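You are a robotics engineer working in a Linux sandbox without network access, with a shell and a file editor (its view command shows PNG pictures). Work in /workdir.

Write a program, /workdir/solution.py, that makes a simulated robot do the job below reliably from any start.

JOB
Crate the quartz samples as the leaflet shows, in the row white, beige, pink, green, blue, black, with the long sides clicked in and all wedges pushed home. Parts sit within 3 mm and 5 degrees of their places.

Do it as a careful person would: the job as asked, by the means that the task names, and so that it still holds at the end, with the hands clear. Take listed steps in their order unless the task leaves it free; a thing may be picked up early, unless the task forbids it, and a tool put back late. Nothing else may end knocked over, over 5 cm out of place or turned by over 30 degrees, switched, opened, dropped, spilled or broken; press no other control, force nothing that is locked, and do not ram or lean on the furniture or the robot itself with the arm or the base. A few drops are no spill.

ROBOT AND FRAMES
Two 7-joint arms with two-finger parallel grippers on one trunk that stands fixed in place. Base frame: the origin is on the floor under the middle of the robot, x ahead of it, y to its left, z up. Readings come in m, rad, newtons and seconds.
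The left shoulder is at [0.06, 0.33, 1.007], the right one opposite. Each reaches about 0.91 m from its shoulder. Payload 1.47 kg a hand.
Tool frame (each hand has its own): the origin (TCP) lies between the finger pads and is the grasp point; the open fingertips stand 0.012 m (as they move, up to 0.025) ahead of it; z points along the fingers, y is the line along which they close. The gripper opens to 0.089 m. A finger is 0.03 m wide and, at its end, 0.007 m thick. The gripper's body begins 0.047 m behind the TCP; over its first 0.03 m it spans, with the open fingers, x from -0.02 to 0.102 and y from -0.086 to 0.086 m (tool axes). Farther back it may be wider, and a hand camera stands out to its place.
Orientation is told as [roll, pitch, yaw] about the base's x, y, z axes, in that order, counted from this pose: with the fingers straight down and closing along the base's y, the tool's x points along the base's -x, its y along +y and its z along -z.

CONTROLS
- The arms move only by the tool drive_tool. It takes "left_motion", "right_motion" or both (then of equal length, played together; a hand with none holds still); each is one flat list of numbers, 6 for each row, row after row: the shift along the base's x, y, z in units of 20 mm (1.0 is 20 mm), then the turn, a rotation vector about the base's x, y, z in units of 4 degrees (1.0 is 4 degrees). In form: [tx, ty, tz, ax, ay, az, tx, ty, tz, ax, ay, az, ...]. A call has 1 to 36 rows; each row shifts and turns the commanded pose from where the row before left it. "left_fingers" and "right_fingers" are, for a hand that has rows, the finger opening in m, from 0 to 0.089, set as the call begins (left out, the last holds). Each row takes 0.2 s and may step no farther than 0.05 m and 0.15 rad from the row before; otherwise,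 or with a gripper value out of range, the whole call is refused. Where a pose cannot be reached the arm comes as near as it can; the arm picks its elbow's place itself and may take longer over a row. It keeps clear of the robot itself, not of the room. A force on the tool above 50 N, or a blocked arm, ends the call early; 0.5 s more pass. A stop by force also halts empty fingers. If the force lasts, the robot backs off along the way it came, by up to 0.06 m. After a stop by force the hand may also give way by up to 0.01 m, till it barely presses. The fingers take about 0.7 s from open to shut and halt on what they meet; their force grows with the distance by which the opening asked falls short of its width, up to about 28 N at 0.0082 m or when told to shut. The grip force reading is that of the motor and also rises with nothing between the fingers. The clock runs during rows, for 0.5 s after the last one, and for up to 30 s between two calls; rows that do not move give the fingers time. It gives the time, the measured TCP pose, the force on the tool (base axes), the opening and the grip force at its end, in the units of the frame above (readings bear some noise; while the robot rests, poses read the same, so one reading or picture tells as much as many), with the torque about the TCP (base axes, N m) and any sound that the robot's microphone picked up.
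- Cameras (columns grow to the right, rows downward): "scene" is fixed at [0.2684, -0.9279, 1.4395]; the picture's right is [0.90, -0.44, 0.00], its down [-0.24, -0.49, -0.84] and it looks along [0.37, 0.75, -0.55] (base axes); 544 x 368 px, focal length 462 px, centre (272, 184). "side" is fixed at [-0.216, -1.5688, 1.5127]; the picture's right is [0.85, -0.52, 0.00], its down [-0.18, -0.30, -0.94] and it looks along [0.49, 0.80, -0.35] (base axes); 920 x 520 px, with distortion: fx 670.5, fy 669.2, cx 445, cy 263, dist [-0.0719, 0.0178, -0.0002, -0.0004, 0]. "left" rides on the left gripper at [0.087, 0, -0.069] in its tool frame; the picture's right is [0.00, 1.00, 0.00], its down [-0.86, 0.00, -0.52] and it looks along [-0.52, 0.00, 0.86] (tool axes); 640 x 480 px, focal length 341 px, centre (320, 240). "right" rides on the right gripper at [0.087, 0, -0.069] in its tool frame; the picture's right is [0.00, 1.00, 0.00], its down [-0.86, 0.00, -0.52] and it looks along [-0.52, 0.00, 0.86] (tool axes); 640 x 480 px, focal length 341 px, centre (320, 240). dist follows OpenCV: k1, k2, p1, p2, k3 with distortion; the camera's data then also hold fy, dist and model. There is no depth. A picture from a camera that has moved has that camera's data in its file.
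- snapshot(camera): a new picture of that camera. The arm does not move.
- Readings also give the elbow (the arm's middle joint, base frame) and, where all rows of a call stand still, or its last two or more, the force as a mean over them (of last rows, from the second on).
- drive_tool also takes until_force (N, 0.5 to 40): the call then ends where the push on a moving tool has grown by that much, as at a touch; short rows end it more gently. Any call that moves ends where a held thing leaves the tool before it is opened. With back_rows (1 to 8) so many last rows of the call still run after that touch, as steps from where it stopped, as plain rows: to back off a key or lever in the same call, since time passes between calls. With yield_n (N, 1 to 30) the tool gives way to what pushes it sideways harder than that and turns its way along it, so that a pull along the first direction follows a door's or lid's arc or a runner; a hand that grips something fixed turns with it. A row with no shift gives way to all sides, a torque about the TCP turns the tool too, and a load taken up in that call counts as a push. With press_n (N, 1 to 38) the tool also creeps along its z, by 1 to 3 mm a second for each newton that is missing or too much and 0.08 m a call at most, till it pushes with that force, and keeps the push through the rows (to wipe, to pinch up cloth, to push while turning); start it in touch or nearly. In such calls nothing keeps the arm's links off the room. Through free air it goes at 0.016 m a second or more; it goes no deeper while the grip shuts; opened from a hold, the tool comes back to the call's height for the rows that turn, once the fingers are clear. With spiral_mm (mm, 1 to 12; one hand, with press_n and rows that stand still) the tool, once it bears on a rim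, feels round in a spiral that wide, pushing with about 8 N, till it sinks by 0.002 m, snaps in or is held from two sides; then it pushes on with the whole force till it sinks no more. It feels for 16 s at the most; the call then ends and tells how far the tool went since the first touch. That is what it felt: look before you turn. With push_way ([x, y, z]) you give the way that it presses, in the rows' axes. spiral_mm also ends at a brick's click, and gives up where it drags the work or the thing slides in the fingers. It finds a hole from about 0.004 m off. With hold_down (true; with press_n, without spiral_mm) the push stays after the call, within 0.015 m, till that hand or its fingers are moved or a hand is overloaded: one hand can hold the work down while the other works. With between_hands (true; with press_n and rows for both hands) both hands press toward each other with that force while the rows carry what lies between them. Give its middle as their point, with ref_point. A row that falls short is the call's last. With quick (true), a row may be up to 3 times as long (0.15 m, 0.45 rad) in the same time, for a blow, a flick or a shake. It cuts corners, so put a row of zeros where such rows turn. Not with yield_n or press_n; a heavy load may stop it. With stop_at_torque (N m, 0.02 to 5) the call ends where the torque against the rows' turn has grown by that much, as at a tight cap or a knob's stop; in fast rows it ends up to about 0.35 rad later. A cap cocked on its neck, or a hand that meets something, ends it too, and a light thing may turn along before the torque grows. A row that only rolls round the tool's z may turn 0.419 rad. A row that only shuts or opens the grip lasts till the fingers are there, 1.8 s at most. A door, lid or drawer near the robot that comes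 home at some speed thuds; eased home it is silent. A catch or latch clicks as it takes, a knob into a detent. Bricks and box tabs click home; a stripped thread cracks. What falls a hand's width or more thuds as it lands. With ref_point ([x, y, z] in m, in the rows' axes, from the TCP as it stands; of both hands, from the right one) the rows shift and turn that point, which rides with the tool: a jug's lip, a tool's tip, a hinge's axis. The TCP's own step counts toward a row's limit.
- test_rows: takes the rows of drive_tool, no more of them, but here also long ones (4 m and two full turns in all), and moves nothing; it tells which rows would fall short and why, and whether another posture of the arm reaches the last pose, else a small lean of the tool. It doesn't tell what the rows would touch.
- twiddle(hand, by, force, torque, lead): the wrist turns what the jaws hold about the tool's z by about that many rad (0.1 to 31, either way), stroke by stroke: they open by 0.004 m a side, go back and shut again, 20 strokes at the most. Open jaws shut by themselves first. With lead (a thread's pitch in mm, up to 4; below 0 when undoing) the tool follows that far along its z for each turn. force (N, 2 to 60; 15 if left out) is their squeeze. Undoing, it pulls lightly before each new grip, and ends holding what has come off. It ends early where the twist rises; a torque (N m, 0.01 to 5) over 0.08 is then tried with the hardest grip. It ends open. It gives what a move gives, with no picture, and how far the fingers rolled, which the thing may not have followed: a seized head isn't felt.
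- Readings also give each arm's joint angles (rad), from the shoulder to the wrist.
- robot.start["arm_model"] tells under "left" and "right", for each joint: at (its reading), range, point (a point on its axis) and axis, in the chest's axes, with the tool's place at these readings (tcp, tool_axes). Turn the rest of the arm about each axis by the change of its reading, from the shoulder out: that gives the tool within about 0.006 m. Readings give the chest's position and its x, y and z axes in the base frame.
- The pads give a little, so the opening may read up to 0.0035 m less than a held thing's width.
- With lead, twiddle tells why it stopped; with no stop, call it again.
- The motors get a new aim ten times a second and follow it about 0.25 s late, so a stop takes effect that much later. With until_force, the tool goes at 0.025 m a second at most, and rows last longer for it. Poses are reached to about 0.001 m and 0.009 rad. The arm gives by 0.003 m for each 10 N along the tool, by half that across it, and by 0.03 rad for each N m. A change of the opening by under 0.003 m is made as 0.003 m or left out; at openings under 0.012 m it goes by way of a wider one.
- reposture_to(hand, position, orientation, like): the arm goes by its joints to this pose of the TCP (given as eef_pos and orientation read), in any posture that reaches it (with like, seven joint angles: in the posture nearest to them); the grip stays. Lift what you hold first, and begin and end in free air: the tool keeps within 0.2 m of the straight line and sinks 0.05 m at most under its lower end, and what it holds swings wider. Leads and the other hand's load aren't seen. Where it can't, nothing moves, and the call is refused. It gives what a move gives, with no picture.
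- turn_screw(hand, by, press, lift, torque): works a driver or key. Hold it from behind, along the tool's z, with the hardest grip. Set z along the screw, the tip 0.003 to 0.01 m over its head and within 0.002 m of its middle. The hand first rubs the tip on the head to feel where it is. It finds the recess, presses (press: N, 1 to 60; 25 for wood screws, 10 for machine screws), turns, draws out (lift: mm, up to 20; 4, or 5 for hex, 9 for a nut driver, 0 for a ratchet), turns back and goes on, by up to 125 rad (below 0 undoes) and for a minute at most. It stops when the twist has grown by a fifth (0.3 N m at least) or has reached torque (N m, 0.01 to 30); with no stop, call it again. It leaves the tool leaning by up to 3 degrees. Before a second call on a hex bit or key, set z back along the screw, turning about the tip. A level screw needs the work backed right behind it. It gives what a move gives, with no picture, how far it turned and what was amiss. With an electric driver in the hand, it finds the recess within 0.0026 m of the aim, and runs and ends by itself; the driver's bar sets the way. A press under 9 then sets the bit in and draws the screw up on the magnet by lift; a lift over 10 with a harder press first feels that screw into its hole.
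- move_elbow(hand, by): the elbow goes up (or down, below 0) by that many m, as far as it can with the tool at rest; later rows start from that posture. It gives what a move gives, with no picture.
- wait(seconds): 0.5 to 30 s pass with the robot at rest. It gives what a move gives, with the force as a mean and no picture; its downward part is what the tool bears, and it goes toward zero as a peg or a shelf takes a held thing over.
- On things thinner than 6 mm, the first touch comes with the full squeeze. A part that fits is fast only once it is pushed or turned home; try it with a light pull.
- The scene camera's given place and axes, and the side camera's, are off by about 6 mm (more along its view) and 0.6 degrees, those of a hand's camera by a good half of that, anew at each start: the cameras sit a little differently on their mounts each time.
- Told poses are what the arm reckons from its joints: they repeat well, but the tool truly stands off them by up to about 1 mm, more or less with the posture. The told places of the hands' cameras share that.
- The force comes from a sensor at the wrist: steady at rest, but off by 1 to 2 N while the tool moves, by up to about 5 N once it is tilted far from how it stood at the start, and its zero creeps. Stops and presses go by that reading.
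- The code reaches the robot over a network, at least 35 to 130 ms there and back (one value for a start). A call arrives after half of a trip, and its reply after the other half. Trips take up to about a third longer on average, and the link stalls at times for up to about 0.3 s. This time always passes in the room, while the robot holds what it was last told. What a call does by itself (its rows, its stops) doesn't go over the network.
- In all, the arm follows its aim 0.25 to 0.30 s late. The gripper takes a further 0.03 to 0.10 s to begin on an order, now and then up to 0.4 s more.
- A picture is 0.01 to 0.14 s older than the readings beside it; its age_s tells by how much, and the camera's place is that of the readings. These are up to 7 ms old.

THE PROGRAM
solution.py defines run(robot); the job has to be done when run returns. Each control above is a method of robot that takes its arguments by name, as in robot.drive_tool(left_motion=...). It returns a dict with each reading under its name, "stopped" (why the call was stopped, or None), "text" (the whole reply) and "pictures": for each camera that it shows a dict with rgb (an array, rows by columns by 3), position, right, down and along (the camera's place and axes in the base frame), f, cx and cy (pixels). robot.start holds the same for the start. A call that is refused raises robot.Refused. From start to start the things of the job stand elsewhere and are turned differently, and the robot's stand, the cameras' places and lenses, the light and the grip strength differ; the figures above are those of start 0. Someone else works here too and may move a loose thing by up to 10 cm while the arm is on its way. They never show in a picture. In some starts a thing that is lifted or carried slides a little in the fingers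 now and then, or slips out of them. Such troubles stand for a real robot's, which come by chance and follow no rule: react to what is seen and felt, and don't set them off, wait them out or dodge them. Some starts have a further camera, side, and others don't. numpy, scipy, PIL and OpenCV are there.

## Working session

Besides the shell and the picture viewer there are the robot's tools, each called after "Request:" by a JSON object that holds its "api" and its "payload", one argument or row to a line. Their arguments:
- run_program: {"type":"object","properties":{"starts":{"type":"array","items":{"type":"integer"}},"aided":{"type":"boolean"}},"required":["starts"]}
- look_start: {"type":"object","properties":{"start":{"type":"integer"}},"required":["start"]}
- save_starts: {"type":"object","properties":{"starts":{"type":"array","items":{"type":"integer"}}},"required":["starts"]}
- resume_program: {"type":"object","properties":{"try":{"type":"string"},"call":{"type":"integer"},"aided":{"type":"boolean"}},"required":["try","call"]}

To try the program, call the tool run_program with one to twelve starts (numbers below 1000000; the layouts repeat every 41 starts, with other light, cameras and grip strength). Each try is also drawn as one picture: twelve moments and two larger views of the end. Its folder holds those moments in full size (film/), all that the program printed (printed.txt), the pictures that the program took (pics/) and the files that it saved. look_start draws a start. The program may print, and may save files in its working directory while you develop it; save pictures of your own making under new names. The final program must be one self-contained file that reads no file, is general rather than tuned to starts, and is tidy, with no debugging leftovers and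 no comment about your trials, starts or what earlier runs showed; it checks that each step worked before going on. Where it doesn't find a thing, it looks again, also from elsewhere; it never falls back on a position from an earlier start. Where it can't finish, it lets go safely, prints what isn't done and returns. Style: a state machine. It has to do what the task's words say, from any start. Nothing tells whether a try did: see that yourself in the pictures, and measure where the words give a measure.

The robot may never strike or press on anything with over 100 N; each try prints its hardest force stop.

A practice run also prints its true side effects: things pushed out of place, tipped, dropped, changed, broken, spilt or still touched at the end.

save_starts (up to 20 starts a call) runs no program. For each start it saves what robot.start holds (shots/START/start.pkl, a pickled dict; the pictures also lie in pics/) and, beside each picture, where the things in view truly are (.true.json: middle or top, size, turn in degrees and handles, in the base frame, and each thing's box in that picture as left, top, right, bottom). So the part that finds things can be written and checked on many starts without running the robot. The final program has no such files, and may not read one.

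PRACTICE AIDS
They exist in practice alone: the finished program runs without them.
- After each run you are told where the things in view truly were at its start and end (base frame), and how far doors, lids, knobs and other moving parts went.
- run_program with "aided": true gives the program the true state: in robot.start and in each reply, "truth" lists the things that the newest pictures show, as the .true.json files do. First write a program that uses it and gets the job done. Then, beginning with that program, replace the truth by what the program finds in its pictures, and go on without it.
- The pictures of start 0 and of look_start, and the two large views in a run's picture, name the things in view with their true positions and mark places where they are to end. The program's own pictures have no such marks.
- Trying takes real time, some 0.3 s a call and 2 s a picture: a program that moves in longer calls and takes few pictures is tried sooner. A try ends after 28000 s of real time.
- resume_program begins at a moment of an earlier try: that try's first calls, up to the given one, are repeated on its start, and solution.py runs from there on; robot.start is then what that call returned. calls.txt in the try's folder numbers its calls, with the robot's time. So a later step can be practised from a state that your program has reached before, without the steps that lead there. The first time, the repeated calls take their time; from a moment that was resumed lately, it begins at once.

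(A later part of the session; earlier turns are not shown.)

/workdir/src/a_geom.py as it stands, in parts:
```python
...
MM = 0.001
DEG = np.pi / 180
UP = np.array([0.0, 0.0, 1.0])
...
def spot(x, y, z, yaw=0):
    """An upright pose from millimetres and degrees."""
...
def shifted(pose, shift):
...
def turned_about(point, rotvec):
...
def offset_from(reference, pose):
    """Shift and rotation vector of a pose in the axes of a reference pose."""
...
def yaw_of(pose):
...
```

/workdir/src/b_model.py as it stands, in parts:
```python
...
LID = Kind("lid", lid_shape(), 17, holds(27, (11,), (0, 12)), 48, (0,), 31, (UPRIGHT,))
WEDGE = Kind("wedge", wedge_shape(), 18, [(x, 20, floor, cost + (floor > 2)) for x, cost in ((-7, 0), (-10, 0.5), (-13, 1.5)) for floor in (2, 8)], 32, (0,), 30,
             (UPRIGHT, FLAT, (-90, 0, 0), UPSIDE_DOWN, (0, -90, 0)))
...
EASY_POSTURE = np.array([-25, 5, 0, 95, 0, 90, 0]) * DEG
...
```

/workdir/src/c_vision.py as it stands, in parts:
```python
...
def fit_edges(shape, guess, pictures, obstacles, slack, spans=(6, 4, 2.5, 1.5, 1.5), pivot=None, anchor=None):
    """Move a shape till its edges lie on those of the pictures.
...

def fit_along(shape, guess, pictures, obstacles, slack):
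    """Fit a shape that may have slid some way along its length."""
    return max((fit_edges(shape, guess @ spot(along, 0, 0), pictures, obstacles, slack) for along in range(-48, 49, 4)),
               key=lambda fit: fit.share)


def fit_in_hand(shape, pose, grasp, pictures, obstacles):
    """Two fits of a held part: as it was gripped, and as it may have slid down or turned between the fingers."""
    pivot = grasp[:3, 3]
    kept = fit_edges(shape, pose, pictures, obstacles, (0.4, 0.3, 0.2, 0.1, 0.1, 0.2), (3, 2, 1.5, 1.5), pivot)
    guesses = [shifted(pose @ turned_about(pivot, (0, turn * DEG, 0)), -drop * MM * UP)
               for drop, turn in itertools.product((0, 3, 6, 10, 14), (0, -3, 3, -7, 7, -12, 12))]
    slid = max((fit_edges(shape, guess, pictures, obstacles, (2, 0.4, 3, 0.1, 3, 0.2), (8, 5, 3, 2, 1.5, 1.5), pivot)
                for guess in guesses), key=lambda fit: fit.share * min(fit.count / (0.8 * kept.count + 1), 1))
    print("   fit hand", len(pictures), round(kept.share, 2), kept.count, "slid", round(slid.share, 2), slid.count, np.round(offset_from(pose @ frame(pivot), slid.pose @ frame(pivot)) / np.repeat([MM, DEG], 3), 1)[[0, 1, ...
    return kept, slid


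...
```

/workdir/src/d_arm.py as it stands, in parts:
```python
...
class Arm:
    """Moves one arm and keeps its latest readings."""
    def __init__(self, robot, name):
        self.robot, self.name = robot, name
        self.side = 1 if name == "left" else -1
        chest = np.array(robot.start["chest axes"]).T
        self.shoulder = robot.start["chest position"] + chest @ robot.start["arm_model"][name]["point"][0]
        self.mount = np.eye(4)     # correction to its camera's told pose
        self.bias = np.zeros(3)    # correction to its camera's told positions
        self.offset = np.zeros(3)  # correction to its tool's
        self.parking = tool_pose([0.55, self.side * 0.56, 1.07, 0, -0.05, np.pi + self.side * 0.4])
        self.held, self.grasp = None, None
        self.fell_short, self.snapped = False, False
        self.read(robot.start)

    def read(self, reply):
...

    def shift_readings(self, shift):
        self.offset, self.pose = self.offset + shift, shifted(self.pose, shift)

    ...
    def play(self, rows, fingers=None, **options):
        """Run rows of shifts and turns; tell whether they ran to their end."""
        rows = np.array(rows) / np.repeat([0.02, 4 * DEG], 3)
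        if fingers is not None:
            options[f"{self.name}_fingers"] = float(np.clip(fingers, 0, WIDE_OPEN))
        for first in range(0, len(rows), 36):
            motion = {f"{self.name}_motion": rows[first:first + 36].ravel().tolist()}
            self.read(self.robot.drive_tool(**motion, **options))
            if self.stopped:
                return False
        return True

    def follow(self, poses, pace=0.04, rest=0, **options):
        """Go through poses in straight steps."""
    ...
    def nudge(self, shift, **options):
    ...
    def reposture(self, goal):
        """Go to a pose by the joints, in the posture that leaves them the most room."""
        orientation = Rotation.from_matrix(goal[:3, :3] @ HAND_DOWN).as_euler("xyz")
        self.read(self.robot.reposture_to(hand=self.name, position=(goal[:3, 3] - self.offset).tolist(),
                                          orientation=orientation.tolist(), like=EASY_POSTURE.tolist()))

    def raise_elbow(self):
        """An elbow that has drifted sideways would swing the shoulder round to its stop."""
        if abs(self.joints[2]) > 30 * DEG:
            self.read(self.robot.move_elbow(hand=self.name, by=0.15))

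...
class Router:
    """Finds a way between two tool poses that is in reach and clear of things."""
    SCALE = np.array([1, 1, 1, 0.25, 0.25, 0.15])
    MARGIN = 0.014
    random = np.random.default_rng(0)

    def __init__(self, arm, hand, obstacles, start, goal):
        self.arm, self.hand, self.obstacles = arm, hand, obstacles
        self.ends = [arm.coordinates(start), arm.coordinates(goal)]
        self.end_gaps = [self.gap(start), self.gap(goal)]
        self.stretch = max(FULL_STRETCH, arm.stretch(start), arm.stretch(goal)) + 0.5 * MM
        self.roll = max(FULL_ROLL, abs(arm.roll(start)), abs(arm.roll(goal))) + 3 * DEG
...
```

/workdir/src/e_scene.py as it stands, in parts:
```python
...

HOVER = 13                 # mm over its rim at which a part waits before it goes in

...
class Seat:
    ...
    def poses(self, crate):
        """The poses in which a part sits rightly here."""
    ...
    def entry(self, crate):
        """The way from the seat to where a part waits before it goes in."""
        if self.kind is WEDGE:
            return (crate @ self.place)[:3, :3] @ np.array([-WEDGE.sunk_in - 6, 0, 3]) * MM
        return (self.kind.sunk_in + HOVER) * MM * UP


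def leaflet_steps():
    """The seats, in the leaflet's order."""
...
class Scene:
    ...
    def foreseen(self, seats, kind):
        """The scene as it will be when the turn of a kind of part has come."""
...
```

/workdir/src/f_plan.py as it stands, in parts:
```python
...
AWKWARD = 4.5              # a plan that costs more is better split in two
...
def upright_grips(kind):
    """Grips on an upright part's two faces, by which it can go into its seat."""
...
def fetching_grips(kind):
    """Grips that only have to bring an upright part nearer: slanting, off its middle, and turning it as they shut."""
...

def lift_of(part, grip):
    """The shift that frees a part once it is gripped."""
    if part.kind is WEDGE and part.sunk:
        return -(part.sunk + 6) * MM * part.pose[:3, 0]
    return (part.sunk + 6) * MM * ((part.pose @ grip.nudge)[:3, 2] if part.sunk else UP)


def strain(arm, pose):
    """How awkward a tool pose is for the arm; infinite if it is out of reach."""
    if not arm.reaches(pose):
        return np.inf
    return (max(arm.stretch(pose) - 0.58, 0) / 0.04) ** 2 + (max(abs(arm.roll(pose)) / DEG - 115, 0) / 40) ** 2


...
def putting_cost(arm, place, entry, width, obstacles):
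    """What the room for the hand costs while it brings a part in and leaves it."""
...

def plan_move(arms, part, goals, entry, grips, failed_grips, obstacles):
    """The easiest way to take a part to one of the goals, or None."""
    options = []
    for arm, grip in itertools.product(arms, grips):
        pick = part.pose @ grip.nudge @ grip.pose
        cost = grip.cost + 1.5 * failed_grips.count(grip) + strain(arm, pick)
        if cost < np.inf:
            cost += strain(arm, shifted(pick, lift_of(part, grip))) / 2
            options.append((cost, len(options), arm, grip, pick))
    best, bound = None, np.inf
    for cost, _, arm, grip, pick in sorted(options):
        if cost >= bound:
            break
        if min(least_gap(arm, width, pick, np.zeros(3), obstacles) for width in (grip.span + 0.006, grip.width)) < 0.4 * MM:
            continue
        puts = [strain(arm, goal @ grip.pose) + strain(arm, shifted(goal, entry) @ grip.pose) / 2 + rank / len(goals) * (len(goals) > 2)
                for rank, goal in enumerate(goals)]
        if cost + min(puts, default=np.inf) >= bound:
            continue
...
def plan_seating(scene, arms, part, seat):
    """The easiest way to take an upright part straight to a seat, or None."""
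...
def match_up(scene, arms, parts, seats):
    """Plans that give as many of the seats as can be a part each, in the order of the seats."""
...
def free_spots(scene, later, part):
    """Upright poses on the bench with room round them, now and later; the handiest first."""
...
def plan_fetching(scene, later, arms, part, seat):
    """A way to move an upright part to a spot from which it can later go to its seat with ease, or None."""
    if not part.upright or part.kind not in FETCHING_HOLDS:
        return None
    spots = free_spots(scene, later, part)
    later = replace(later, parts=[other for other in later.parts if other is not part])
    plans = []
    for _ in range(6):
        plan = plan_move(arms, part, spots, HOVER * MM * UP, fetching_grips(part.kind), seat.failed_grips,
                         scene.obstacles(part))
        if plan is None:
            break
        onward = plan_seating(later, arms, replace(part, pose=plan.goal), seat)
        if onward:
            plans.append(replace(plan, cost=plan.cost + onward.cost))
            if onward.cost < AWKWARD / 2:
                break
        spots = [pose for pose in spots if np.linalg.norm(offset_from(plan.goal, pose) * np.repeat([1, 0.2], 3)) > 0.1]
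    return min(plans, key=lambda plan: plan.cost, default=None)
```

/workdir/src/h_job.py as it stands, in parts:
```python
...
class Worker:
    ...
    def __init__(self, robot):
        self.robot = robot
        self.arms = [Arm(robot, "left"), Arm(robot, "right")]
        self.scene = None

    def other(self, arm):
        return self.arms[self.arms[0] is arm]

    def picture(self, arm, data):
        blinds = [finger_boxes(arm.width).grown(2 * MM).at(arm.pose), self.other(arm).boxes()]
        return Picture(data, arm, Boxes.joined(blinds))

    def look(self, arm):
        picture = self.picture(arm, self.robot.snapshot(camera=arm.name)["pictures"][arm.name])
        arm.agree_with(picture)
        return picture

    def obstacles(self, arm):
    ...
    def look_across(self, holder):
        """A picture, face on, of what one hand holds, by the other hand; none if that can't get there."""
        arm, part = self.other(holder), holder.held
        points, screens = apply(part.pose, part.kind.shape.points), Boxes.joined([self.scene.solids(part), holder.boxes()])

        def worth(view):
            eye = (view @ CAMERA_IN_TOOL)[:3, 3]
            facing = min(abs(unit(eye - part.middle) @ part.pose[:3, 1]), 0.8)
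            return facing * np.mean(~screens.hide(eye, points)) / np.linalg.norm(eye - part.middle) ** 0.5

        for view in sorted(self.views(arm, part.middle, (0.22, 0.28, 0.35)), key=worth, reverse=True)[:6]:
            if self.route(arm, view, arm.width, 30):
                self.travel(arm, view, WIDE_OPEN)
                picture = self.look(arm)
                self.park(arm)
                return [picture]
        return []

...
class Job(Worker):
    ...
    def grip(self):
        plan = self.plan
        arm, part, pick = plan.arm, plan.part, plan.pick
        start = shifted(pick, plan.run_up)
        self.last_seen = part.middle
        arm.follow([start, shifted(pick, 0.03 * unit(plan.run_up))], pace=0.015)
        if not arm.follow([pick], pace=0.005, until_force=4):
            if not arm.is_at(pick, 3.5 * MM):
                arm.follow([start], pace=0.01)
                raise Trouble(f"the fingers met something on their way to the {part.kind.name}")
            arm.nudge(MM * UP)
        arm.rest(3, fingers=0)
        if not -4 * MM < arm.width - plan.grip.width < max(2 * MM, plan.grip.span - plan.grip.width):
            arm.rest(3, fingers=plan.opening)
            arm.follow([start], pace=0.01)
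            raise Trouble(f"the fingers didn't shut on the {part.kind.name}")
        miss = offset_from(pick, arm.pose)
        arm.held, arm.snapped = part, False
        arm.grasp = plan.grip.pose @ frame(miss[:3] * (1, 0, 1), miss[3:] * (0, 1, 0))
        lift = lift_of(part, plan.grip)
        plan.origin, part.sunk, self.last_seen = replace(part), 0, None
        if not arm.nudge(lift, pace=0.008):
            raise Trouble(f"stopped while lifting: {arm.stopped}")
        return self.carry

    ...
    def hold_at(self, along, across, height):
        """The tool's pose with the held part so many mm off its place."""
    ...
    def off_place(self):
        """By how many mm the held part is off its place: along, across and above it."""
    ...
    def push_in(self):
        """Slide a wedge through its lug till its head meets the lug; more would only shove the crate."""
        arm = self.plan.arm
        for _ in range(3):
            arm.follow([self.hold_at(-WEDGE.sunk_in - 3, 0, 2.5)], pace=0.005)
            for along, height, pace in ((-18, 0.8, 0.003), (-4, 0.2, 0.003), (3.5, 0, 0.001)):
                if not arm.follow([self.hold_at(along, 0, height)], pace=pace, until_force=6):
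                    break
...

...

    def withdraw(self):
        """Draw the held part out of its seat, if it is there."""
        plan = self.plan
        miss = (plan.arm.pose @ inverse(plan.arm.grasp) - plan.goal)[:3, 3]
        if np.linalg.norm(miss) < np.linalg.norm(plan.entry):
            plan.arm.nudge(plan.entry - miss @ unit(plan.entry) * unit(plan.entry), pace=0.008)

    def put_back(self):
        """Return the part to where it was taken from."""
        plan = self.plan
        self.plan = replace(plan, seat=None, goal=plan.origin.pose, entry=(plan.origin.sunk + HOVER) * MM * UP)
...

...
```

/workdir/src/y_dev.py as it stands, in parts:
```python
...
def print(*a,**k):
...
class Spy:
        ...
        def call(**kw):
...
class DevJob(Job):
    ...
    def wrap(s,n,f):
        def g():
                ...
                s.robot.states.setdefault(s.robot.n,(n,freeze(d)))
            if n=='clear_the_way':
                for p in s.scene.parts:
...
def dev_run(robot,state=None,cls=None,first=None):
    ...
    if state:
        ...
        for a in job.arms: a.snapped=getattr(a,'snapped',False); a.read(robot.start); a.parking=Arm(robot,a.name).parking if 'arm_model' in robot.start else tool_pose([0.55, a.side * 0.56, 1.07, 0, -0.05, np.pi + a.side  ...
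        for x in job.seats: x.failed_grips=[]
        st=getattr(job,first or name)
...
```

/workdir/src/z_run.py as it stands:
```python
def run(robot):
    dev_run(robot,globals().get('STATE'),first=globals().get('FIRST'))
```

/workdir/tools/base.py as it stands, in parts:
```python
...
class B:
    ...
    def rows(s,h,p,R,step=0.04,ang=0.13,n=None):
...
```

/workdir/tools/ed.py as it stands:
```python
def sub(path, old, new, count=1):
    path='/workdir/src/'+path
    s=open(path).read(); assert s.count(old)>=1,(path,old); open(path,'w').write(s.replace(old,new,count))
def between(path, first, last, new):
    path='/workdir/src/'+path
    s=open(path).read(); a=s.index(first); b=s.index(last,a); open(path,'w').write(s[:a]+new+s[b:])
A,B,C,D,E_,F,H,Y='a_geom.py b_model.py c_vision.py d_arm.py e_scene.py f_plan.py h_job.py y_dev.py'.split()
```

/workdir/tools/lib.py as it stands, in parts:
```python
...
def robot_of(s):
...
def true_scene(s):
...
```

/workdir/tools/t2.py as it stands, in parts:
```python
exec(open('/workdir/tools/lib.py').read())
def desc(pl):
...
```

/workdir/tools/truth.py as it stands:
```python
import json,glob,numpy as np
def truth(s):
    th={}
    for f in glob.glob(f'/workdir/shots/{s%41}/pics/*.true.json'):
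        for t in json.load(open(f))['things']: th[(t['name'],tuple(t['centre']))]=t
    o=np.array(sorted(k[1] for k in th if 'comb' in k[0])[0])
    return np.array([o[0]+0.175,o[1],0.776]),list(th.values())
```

View /workdir/runs/022_start38/film.png

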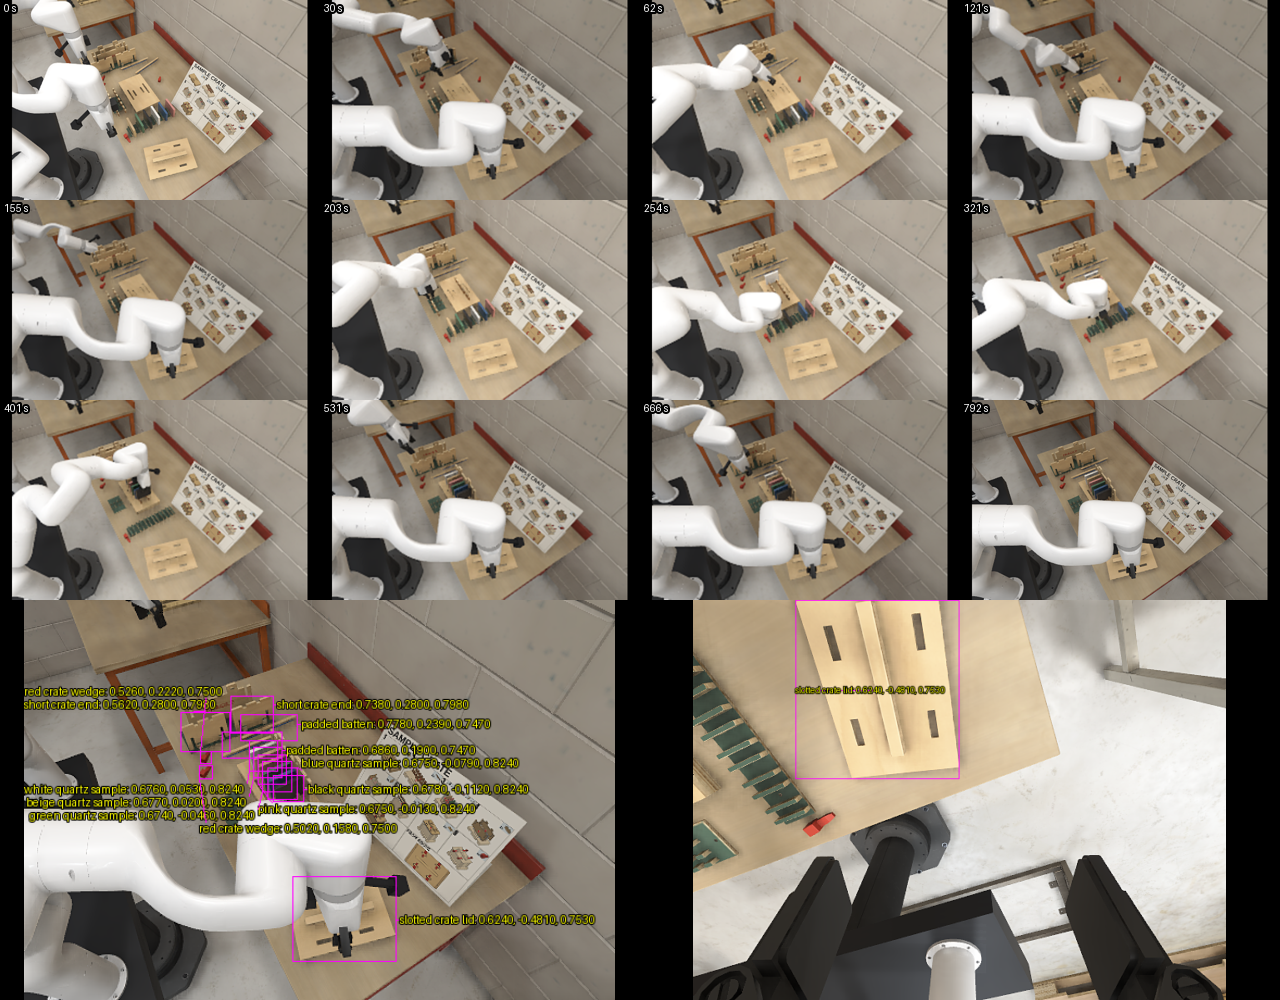

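```bash
cd /workdir; cp -r src src_022; python3 - <<'EOF'
exec(open('/workdir/tools/ed.py').read())
# both arms read every reply
sub(D,'''        self.held, self.grasp = None, None
''','''        self.partner, self.held, self.grasp = None, None, None
''')
sub(D,'''    def shift_readings(self, shift):''','''    def call(self, control, **arguments):
        """Use one of the robot's controls; its reply holds the readings of both arms."""
        reply = getattr(self.robot, control)(**arguments)
        self.read(reply)
        self.partner.read(reply)
        return reply

    def shift_readings(self, shift):''')
sub(D,'''            motion = {f"{self.name}_motion": rows[first:first + 36].ravel().tolist()}
            self.read(self.robot.drive_tool(**motion, **options))
''','''            self.call("drive_tool", **{f"{self.name}_motion": rows[first:first + 36].ravel().tolist()}, **options)
''')
sub(D,'''        self.read(self.robot.reposture_to(hand=self.name, position=(goal[:3, 3] - self.offset).tolist(),
                                          orientation=orientation.tolist(), like=EASY_POSTURE.tolist()))''','''        self.call("reposture_to", hand=self.name, position=(goal[:3, 3] - self.offset).tolist(),
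                  orientation=orientation.tolist(), like=EASY_POSTURE.tolist())''')
sub(D,'''self.read(self.robot.move_elbow(hand=self.name, by=0.15))''','''self.call("move_elbow", hand=self.name, by=0.15)''')
sub(D,'MARGIN = 0.014','MARGIN = 0.016')
sub(H,'''        self.arms = [Arm(robot, "left"), Arm(robot, "right")]
        self.scene = None

    def other(self, arm):
        return self.arms[self.arms[0] is arm]
''','''        self.arms = left, right = Arm(robot, "left"), Arm(robot, "right")
        left.partner, right.partner = right, left
        self.scene = None
''')
s=open('/workdir/src/'+H).read().replace('self.other(arm)','arm.partner').replace('self.other(holder)','holder.partner'); open('/workdir/src/'+H,'w').write(s)
sub(H,'self.robot.snapshot(camera=arm.name)["pictures"]','arm.call("snapshot", camera=arm.name)["pictures"]')
sub(Y,'''        for x in job.seats: x.failed_grips=[]''','''        job.arms[0].partner,job.arms[1].partner=job.arms[1],job.arms[0]
        for x in job.seats: x.failed_grips=[]''')
# leaning parts
between(C,'def fit_along(','def fit_in_hand','''def fit_along(shape, guess, pictures, obstacles, slack):
    """Fit a standing shape that may have slid some way along its length, or may lean in its slot."""
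    guesses = [guess @ spot(along, 0, 0) @ turned_about(10 * MM * UP, (lean * DEG, 0, 0))
               for along, lean in itertools.product(range(-48, 49, 4), (0, -4, 4))]
    return max((fit_edges(shape, guess, pictures, obstacles, slack) for guess in guesses), key=lambda fit: fit.share)


''')
# clearance under held parts
sub(E_,'HOVER = 13  ','HOVER = 20  ')
sub(E_,'np.array([-WEDGE.sunk_in - 6, 0, 3]) * MM','np.array([-WEDGE.sunk_in - 6, 0, HOVER]) * MM')
between(F,'def lift_of','def strain','''def lift_of(part, grip):
    """The two shifts that free a part once it is gripped, and raise it clear."""
    axes = (part.pose @ grip.nudge)[:3, :3]
    freeing = -(part.sunk + 6) * axes[:, 0] if part.kind is WEDGE and part.sunk else part.sunk * axes[:, 2]
    return freeing * MM, (freeing + HOVER * UP) * MM


''')
sub(F,'shifted(pick, lift_of(part, grip))','shifted(pick, lift_of(part, grip)[-1])')
sub(H,'''        lift = lift_of(part, plan.grip)
''','''        lift = [shifted(arm.pose, shift) for shift in lift_of(part, plan.grip)]
''')
sub(H,'if not arm.nudge(lift, pace=0.008):','if not arm.follow(lift, pace=0.008):')
sub(H,'''            arm.follow([self.hold_at(-WEDGE.sunk_in - 3, 0, 2.5)], pace=0.005)
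            for along, height, pace in ((-18, 0.8, 0.003), (-4, 0.2, 0.003), (3.5, 0, 0.001)):''','''            for along, height, pace in ((-WEDGE.sunk_in - 3, 2.5, 0.004), (-18, 0.8, 0.003), (-4, 0.2, 0.003), (3.5, 0, 0.001)):''')
between(H,'    def withdraw(self):','    def put_back','''    def withdraw(self):
        """Draw the held part out of its seat, if it is there."""
        plan = self.plan
        along, across, height = self.off_place()
        back, _, up = plan.entry @ plan.goal[:3, :3] / MM
        if back - 8 < along < 8 and abs(across) < 8 and height < up:
            out = along + back - along * (back < -1)
            plan.arm.follow([self.hold_at(out, across, height), self.hold_at(out, across, up)], pace=0.008)

''')
EOF
grep -n "HOVER" src/[a-x]*.py; timeout 560 python3 tools/t2.py 0 14 18 19 26 27 29 30 32 33 34 38 2>&1 | cut -c1-170
```

```text
src/e_scene.py:6:HOVER = 20                 # mm over its rim at which a part waits before it goes in
src/e_scene.py:56:            return (crate @ self.place)[:3, :3] @ np.array([-WEDGE.sunk_in - 6, 0, HOVER]) * MM
src/e_scene.py:57:        return (self.kind.sunk_in + HOVER) * MM * UP
src/f_plan.py:86:    return freeing * MM, (freeing + HOVER * UP) * MM
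src/f_plan.py:199:        plan = plan_move(arms, part, spots, HOVER * MM * UP, fetching_grips(part.kind), seat.failed_grips,
src/h_job.py:355:        arm, rim = self.plan.arm, self.plan.entry[2] / MM - HOVER
src/h_job.py:372:        part, depth = plan.part, plan.entry[2] / MM - HOVER
src/h_job.py:524:        self.plan = replace(plan, seat=None, goal=plan.origin.pose, entry=(plan.origin.sunk + HOVER) * MM * UP)
0 [ 0.675 -0.03 ] batten 3.3 1.6 lid 0.9 wedge 0.7 0.9 
      FETCH [188.  62.] yaw-133 r=0.857 NONE 2s
      4s
14 [ 0.675 -0.08 ] batten 2.2 
      FETCH [122. 104.] yaw-89 r=0.798 l tilt41 lean9 tw15 x-47 c7.6 to [130. 195.] 0 5s
      lid 0.5 wedge 7.4 0.6 0.6 7s
18 [0.675 0.07 ] batten  
      FETCH [ 11. 167.] yaw-177 r=0.633 l tilt0 lean0 tw0 x0 c3.1 to [-50. 470.] 180 4s
      lid 2.4 wedge 2.0 0.6 0.6 
      FETCH [140. -55.] yaw94 r=0.818 r tilt-0 lean-50 tw0 x0 c5.4 to [-110.  195.] 135 3s
      8s
19 [ 0.675 -0.031] batten 1.2 
      FETCH [201.  86.] yaw-32 r=0.861 l tilt40 lean0 tw15 x-47 c6.1 to [-50. 470.] 0 8s
      lid 0.9 wedge 2.5 0.8 0.6 9s
26 [0.675 0.02 ] batten 2.5 1.2 lid 1.5 wedge 2.3 0.6 0.6 2s
27 [0.675 0.02 ] batten 2.5 1.2 lid 1.5 wedge 0.6 0.6 
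      FETCH [157. 117.] yaw155 r=0.796 l tilt-40 lean0 tw0 x7 c4.5 to [-140.  195.] -135 10s
      11s
29 [ 0.675 -0.03 ] batten 3.2 1.8 lid 0.9 wedge 1.3 0.6 
      FETCH [211.  67.] yaw-43 r=0.877 NONE 10s
      11s
30 [0.675 0.02 ] batten 2.5 1.1 lid 1.5 wedge 0.6 0.6 
      FETCH [-80. 260.] yaw-111 r=0.538 NONE 21s
      23s
32 [0.675 0.02 ] batten 1.2 
      FETCH [150.  21.] yaw-83 r=0.818 l tilt31 lean10 tw30 x-44 c5.8 to [100. 245.] 0 6s
      lid 1.5 wedge 2.4 0.6 0.6 8s
33 [ 0.675 -0.08 ] batten 3.0 0.6 lid 0.5 wedge 5.7 0.6 1.5 2s
34 [0.675 0.12 ] batten 0.6 
      FETCH [130.  22.] yaw-79 r=0.768 l tilt20 lean11 tw15 x-4 c4.3 to [-50. 520.] 0 2s
      lid 3.6 wedge 0.6 1.0 
      FETCH [ 45. 168.] yaw168 r=0.661 l tilt-0 lean-10 tw0 x-0 c3.4 to [-140.  170.] -135 9s
      12s
38 [ 0.675 -0.03 ] batten 4.6 2.2 lid 0.9 wedge 0.6 1.1 
      FETCH [185.  45.] yaw51 r=0.860 l tilt-0 lean-50 tw15 x0 c6.8 to [-80. 220.] 180 3s
      5s
```

```bash
cd /workdir; sed "s#/workdir/src/#/workdir/src_022/#" tools/lib.py > /tmp/lib_old.py; sed "s#/workdir/tools/lib.py#/tmp/lib_old.py#" tools/t2.py > /tmp/t2_old.py; timeout 500 python3 /tmp/t2_old.py 0 29 30 2>&1 | cut -c1-170; grep -h "fetch" runs/022_start0/log.txt runs/021_start29/log.txt runs/019_start29/log.txt 2>/dev/null | head; ls runs | tail -30 | tr '\n' ' '
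```

```text
0 [ 0.675 -0.03 ] batten 3.3 1.5 lid 0.9 wedge 0.7 0.9 
      FETCH [188.  62.] yaw-133 r=0.857 NONE 2s
      4s
29 [ 0.675 -0.03 ] batten 3.1 1.8 lid 0.9 wedge 1.3 0.6 
      FETCH [211.  67.] yaw-43 r=0.877 NONE 8s
      10s
30 [0.675 0.02 ] batten 2.5 1.1 lid 1.5 wedge 0.6 0.6 
      FETCH [-80. 260.] yaw-111 r=0.538 l tilt-20 lean0 tw0 x5 c5.1 to [ 70. 245.] -135 20s
      22s
== #37 fetch wedge: left tilt0 lean0 tw0 x-0 z35 open46 cost3.9
== #49 fetch wedge: right tilt0 lean0 tw-15 x-0 z35 open55 cost4.7
== #62 fetch wedge: left tilt0 lean50 tw15 x0 z37 open55 cost7.7
008_start8 009_start12 009_start15 009_start18 009_start19 009_start22 009_start25 009_start3 009_start33 009_start34 009_start36 010_start36 011_start3 012_start3 013_start3 014_start3 015_start3 016_start3 017_start3 018_start3 019_start12 019_start25 020_start0 020_start12 020_start29 021_start29 022_start0 022_start12 022_start38 022_start8 
```

```bash
cd /workdir; cat > tools/t16.py <<'EOF'
exec(open('/workdir/tools/lib.py').read())
for s in (0,14,18,26,34):
    sc=true_scene(s); R=robot_of(s); arms=[Arm(R,n) for n in('left','right')]; seats=leaflet_steps()
    out=[]
    for seat in seats:
        later=sc.foreseen(seats,seat.kind); ob=later.obstacles(); row=[]
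        for hov in (3 if seat.kind is WEDGE else 13,20):
            entry=seat.entry(sc.crate).copy(); entry[2]+=(hov-20)*MM
            cs=[g.cost+strain(a,goal@g.pose)+strain(a,shifted(goal,entry)@g.pose)/2 for a in arms for g in upright_grips(seat.kind) for goal in seat.poses(sc.crate)]
            cs=np.array(cs); row.append(f'{cs.min():.1f}/{np.isfinite(cs).sum()}')
        if seat.place[0,3]>0 or seat.kind is LID: out.append(f'{seat}: '+' '.join(row))
    print(s,sc.station[:2,3],' | '.join(out))
EOF
python3 tools/t16.py
```

```text
0 [ 0.675 -0.03 ] far comb: 1.1/172 1.1/168 | far long side: 3.1/112 3.1/102 | far batten: 1.5/112 1.5/104 | lid: 0.9/128 0.9/120 | far right wedge: 1.2/12 1.2/12 | far left wedge: 1.8/22 1.9/17
14 [ 0.675 -0.08 ] far comb: 0.5/166 0.5/166 | far long side: 2.3/116 2.4/112 | far batten: 0.9/112 1.0/104 | lid: 0.5/128 0.5/124 | far right wedge: 1.0/18 1.0/18 | far left wedge: 1.8/22 1.9/17
18 [0.675 0.07 ] far comb: 0.6/176 0.6/168 | far long side: 2.5/116 2.5/104 | far batten: 1.1/108 1.1/104 | lid: 0.5/128 0.5/120 | far right wedge: 1.9/20 1.9/20 | far left wedge: 1.0/18 1.0/16
26 [0.675 0.02 ] far comb: 1.2/164 1.2/164 | far long side: 3.3/112 3.4/100 | far batten: 1.7/108 1.7/108 | lid: 1.0/124 1.1/124 | far right wedge: 1.8/18 1.8/12 | far left wedge: 1.2/12 1.3/12
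34 [0.675 0.12 ] far comb: 0.2/168 0.2/168 | far long side: 1.9/134 1.9/130 | far batten: 0.6/120 0.6/116 | lid: 0.2/128 0.2/128 | far right wedge: 1.3/12 1.4/12 | far left wedge: 0.8/18 0.9/18
```

```bash
cd /workdir; cat > tools/t17.py <<'EOF'
import sys
exec(open(sys.argv[1]).read())
s=30
sc=true_scene(s); R=robot_of(s); arms=[Arm(R,n) for n in('left','right')]; seats=leaflet_steps()
later=sc.foreseen(seats,WEDGE); parts=[p for p in sc.parts if p.kind is WEDGE]; ss=[x for x in seats if x.kind is WEDGE]
plans=match_up(later,arms,parts,ss)
for p in plans: print(p.seat,p.cost,(p.part.middle-sc.station[:3,3])*1000)
free=[x for x in ss if x not in [p.seat for p in plans]]
part=[p for p in parts if p not in [q.part for q in plans]][0]; seat=free[0]; print(seat)
spots=free_spots(sc,later,part); print(len(spots))
later = replace(later, parts=[other for other in later.parts if other is not part])
for _ in range(10):
    plan = plan_move(arms, part, spots, HOVER * MM * UP, fetching_grips(part.kind), [], sc.obstacles(part))
    onward = plan_seating(later, arms, replace(part, pose=plan.goal), seat)
    print(round(plan.cost,1),(plan.goal[:3,3]-sc.station[:3,3])*1000,round(yaw_of(plan.goal)/DEG),onward and onward.cost)
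    spots = [pose for pose in spots if np.linalg.norm(offset_from(plan.goal, pose) * np.repeat([1, 0.2], 3)) > 0.1]
EOF
python3 tools/t17.py tools/lib.py & python3 tools/t17.py /tmp/lib_old.py > /tmp/o.txt; wait; cat /tmp/o.txt
```

```text
near right wedge 0.5506692839125829 [-188.  248.  -26.]
near left wedge 0.5506692839125829 [-201.  158.  -26.]
far right wedge
376
0.9 [ 70. 245. -36.] -135 None
1.0 [100. 220. -36.] 180 None
1.0 [130. 195. -36.] 135 None
1.0 [ 10. 245. -36.] -45 None
1.1 [ 10. 245. -36.] -90 None
1.1 [-140.  470.  -36.] 90 None
1.1 [-170.  470.  -36.] 0 None
1.2 [-110.  495.  -36.] 45 None
1.2 [-110.  495.  -36.] 135 None
1.2 [-20. 220. -36.] 0 None
near right wedge 0.5506692839125829 [-188.  248.  -26.]
near left wedge 0.5506692839125829 [-201.  158.  -26.]
far right wedge
376
0.9 [ 70. 245. -36.] -135 4.2055249417632
1.0 [100. 220. -36.] 180 4.1343249327904745
1.0 [130. 195. -36.] 135 4.165985998619625
1.0 [ 10. 245. -36.] -45 None
1.1 [ 10. 245. -36.] -90 4.1343249327904745
1.1 [-140.  470.  -36.] 90 4.172421898730491
1.1 [-170.  470.  -36.] 0 5.107340942897259
1.2 [-110.  495.  -36.] 45 5.252381159012043
1.2 [-110.  495.  -36.] 135 4.1343249327904745
1.2 [-20. 220. -36.] 0 None
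```

```bash
cd /workdir; python3 - <<'EOF'
exec(open('/workdir/tools/ed.py').read())
sub(F,'''    spots = free_spots(scene, later, part)
    later = replace(later, parts=[other for other in later.parts if other is not part])
''','''    entry = seat.entry(scene.crate)
    onward_grips = [(arm, grip) for arm, grip, goal in itertools.product(arms, upright_grips(part.kind), seat.poses(scene.crate))
                    if grip.cost + strain(arm, shifted(goal, entry) @ grip.pose) < 2 * AWKWARD]
    spots = [pose for pose in free_spots(scene, later, part)
             if any(strain(arm, pose @ grip.pose) < 1 for arm, grip in onward_grips)]
    later = replace(later, parts=[other for other in later.parts if other is not part])
''')
sub(F,'''    best, bound = None, np.inf
    for cost, _, arm, grip, pick in sorted(options):''','''    best, bound = None, np.inf
    for cost, _, arm, grip, pick in sorted(options) if goals else ():''')
EOF
(timeout 560 python3 tools/t2.py 0 14 18 19 26 27 2>&1 | cut -c1-170 > /tmp/a.txt &  timeout 560 python3 tools/t2.py 29 30 32 33 34 38 2>&1 | cut -c1-170 > /tmp/b.txt; wait); cat /tmp/a.txt /tmp/b.txt | grep -v "^ *[0-9]*s$"
```

```text
0 [ 0.675 -0.03 ] batten 3.3 1.6 lid 0.9 wedge 0.7 0.9 
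      FETCH [188.  62.] yaw-133 r=0.857 l tilt-51 lean8 tw-45 x9 c9.3 to [-140.  245.] -135 3s
14 [ 0.675 -0.08 ] batten 2.2 
      FETCH [122. 104.] yaw-89 r=0.798 l tilt41 lean9 tw15 x-47 c7.5 to [130. 195.] 0 4s
      lid 0.5 wedge 7.4 0.6 0.6 6s
18 [0.675 0.07 ] batten  
      FETCH [ 11. 167.] yaw-177 r=0.633 l tilt0 lean0 tw0 x0 c3.1 to [-50. 470.] 180 4s
      lid 2.4 wedge 2.0 0.6 0.6 
      FETCH [140. -55.] yaw94 r=0.818 r tilt-0 lean-50 tw0 x0 c5.4 to [-110.  195.] 135 3s
19 [ 0.675 -0.031] batten 1.2 
      FETCH [201.  86.] yaw-32 r=0.861 l tilt40 lean0 tw15 x-47 c6.1 to [-50. 470.] 0 8s
      lid 0.9 wedge 2.5 0.8 0.6 9s
26 [0.675 0.02 ] batten 2.5 1.2 lid 1.5 wedge 2.3 0.6 0.6 2s
27 [0.675 0.02 ] batten 2.5 1.2 lid 1.5 wedge 0.6 0.6 
      FETCH [157. 117.] yaw155 r=0.796 l tilt-40 lean0 tw0 x7 c4.5 to [-140.  195.] -135 9s
29 [ 0.675 -0.03 ] batten 3.2 1.8 lid 0.9 wedge 1.3 0.6 
      FETCH [211.  67.] yaw-43 r=0.877 l tilt41 lean9 tw0 x-19 c10.7 to [-140.  220.] 180 6s
30 [0.675 0.02 ] batten 2.5 1.1 lid 1.5 wedge 0.6 0.6 
      FETCH [-80. 260.] yaw-111 r=0.538 NONE 18s
32 [0.675 0.02 ] batten 1.2 
      FETCH [150.  21.] yaw-83 r=0.818 l tilt31 lean10 tw30 x-44 c5.7 to [100. 245.] 0 7s
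      lid 1.5 wedge 2.4 0.6 0.6 9s
33 [ 0.675 -0.08 ] batten 3.0 0.6 lid 0.5 wedge 5.7 0.6 1.5 2s
34 [0.675 0.12 ] batten 0.6 
      FETCH [130.  22.] yaw-79 r=0.768 l tilt20 lean11 tw15 x-4 c4.3 to [-50. 520.] 0 3s
      lid 3.6 wedge 0.6 1.0 
      FETCH [ 45. 168.] yaw168 r=0.661 l tilt-0 lean-10 tw0 x-0 c3.4 to [-140.  170.] -135 8s
38 [ 0.675 -0.03 ] batten 4.6 2.2 lid 0.9 wedge 0.6 1.1 
      FETCH [185.  45.] yaw51 r=0.860 l tilt-0 lean-50 tw15 x0 c6.9 to [-80. 220.] 180 5s
```

```bash
cd /workdir; python3 - <<'EOF'
exec(open('/workdir/tools/ed.py').read())
between(F,'''    entry = seat.entry(scene.crate)
    onward_grips''','''    plans = []
    for _ in range(6):''','''    later = replace(later, parts=[other for other in later.parts if other is not part])
    endings = ways_to_put(arms, upright_grips(part.kind), seat.poses(scene.crate), seat.entry(scene.crate), later.obstacles())
    spots = [pose for pose in free_spots(scene, later, part)
             if any(strain(arm, pose @ grip.pose) < 1 for cost, arm, grip, _ in endings if cost < endings[0][0] + 3)]
''')
sub(F,'''def plan_move(''','''def ways_to_put(arms, grips, goals, entry, obstacles):
    """Cost, arm, grip and goal of each way to bring a part to one of the goals, the easiest first."""
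    ways = []
    for arm, grip, goal in itertools.product(arms, grips, goals):
        cost = grip.cost + strain(arm, goal @ grip.pose) + strain(arm, shifted(goal, entry) @ grip.pose) / 2
        if cost < np.inf:
            ways.append((cost + putting_cost(arm, goal @ grip.pose, entry, grip.width, obstacles), arm, grip, goal))
    return sorted((way for way in ways if way[0] < np.inf), key=lambda way: way[0])


def plan_move(''')
EOF
(timeout 560 python3 tools/t2.py 0 14 18 19 27 2>&1 | cut -c1-170 > /tmp/a.txt &  timeout 560 python3 tools/t2.py 29 30 32 34 38 2>&1 | cut -c1-170 > /tmp/b.txt; wait); cat /tmp/a.txt /tmp/b.txt | grep FETCH
```

```text
      FETCH [188.  62.] yaw-133 r=0.857 l tilt-51 lean8 tw-45 x9 c9.3 to [-140.  245.] -135 3s
      FETCH [122. 104.] yaw-89 r=0.798 r tilt-41 lean-9 tw-45 x46 c8.1 to [ 130. -380.] 135 3s
      FETCH [ 11. 167.] yaw-177 r=0.633 l tilt0 lean0 tw0 x0 c3.1 to [-50. 470.] 180 4s
      FETCH [140. -55.] yaw94 r=0.818 r tilt-0 lean-50 tw0 x0 c5.4 to [-110.  195.] 135 2s
      FETCH [201.  86.] yaw-32 r=0.861 l tilt40 lean0 tw15 x-47 c6.1 to [-50. 470.] 0 6s
      FETCH [157. 117.] yaw155 r=0.796 l tilt-40 lean0 tw0 x7 c4.5 to [-140.  195.] -135 5s
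      FETCH [211.  67.] yaw-43 r=0.877 l tilt41 lean9 tw0 x-19 c10.7 to [-140.  220.] 180 5s
      FETCH [-80. 260.] yaw-111 r=0.538 r tilt-50 lean0 tw0 x9 c5.1 to [  40. -330.] 180 11s
      FETCH [150.  21.] yaw-83 r=0.818 l tilt31 lean10 tw30 x-44 c5.7 to [100. 245.] 0 6s
      FETCH [130.  22.] yaw-79 r=0.768 l tilt20 lean11 tw15 x-4 c4.3 to [-50. 520.] 0 3s
      FETCH [ 45. 168.] yaw168 r=0.661 l tilt-0 lean-10 tw0 x-0 c3.4 to [-140.  170.] -135 7s
      FETCH [185.  45.] yaw51 r=0.860 l tilt-0 lean-50 tw15 x0 c6.9 to [-80. 220.] 180 6s
```

```bash
cd /workdir; python3 - <<'EOF'
exec(open('/workdir/tools/ed.py').read())
sub(H,'''            out = along + back - along * (back < -1)
            plan.arm.follow([self.hold_at(out, across, height), self.hold_at(out, across, up)], pace=0.008)
''','''            plan.arm.follow([self.hold_at(min(along, back), across, z) for z in (height, up)], pace=0.008)
''')
sub(Y,'''            if n=='clear_the_way':''','''            if n=='search' and s.last_seen is None and s.seats[0].part and globals().get('STOP_LOST'): print('STOP: lost'); return None
            if n=='clear_the_way':''')
EOF
printf 'STOP_LOST=True\n' >> src/z_run.py; tools/build.sh z_run
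```

```text
2122 solution.py
```

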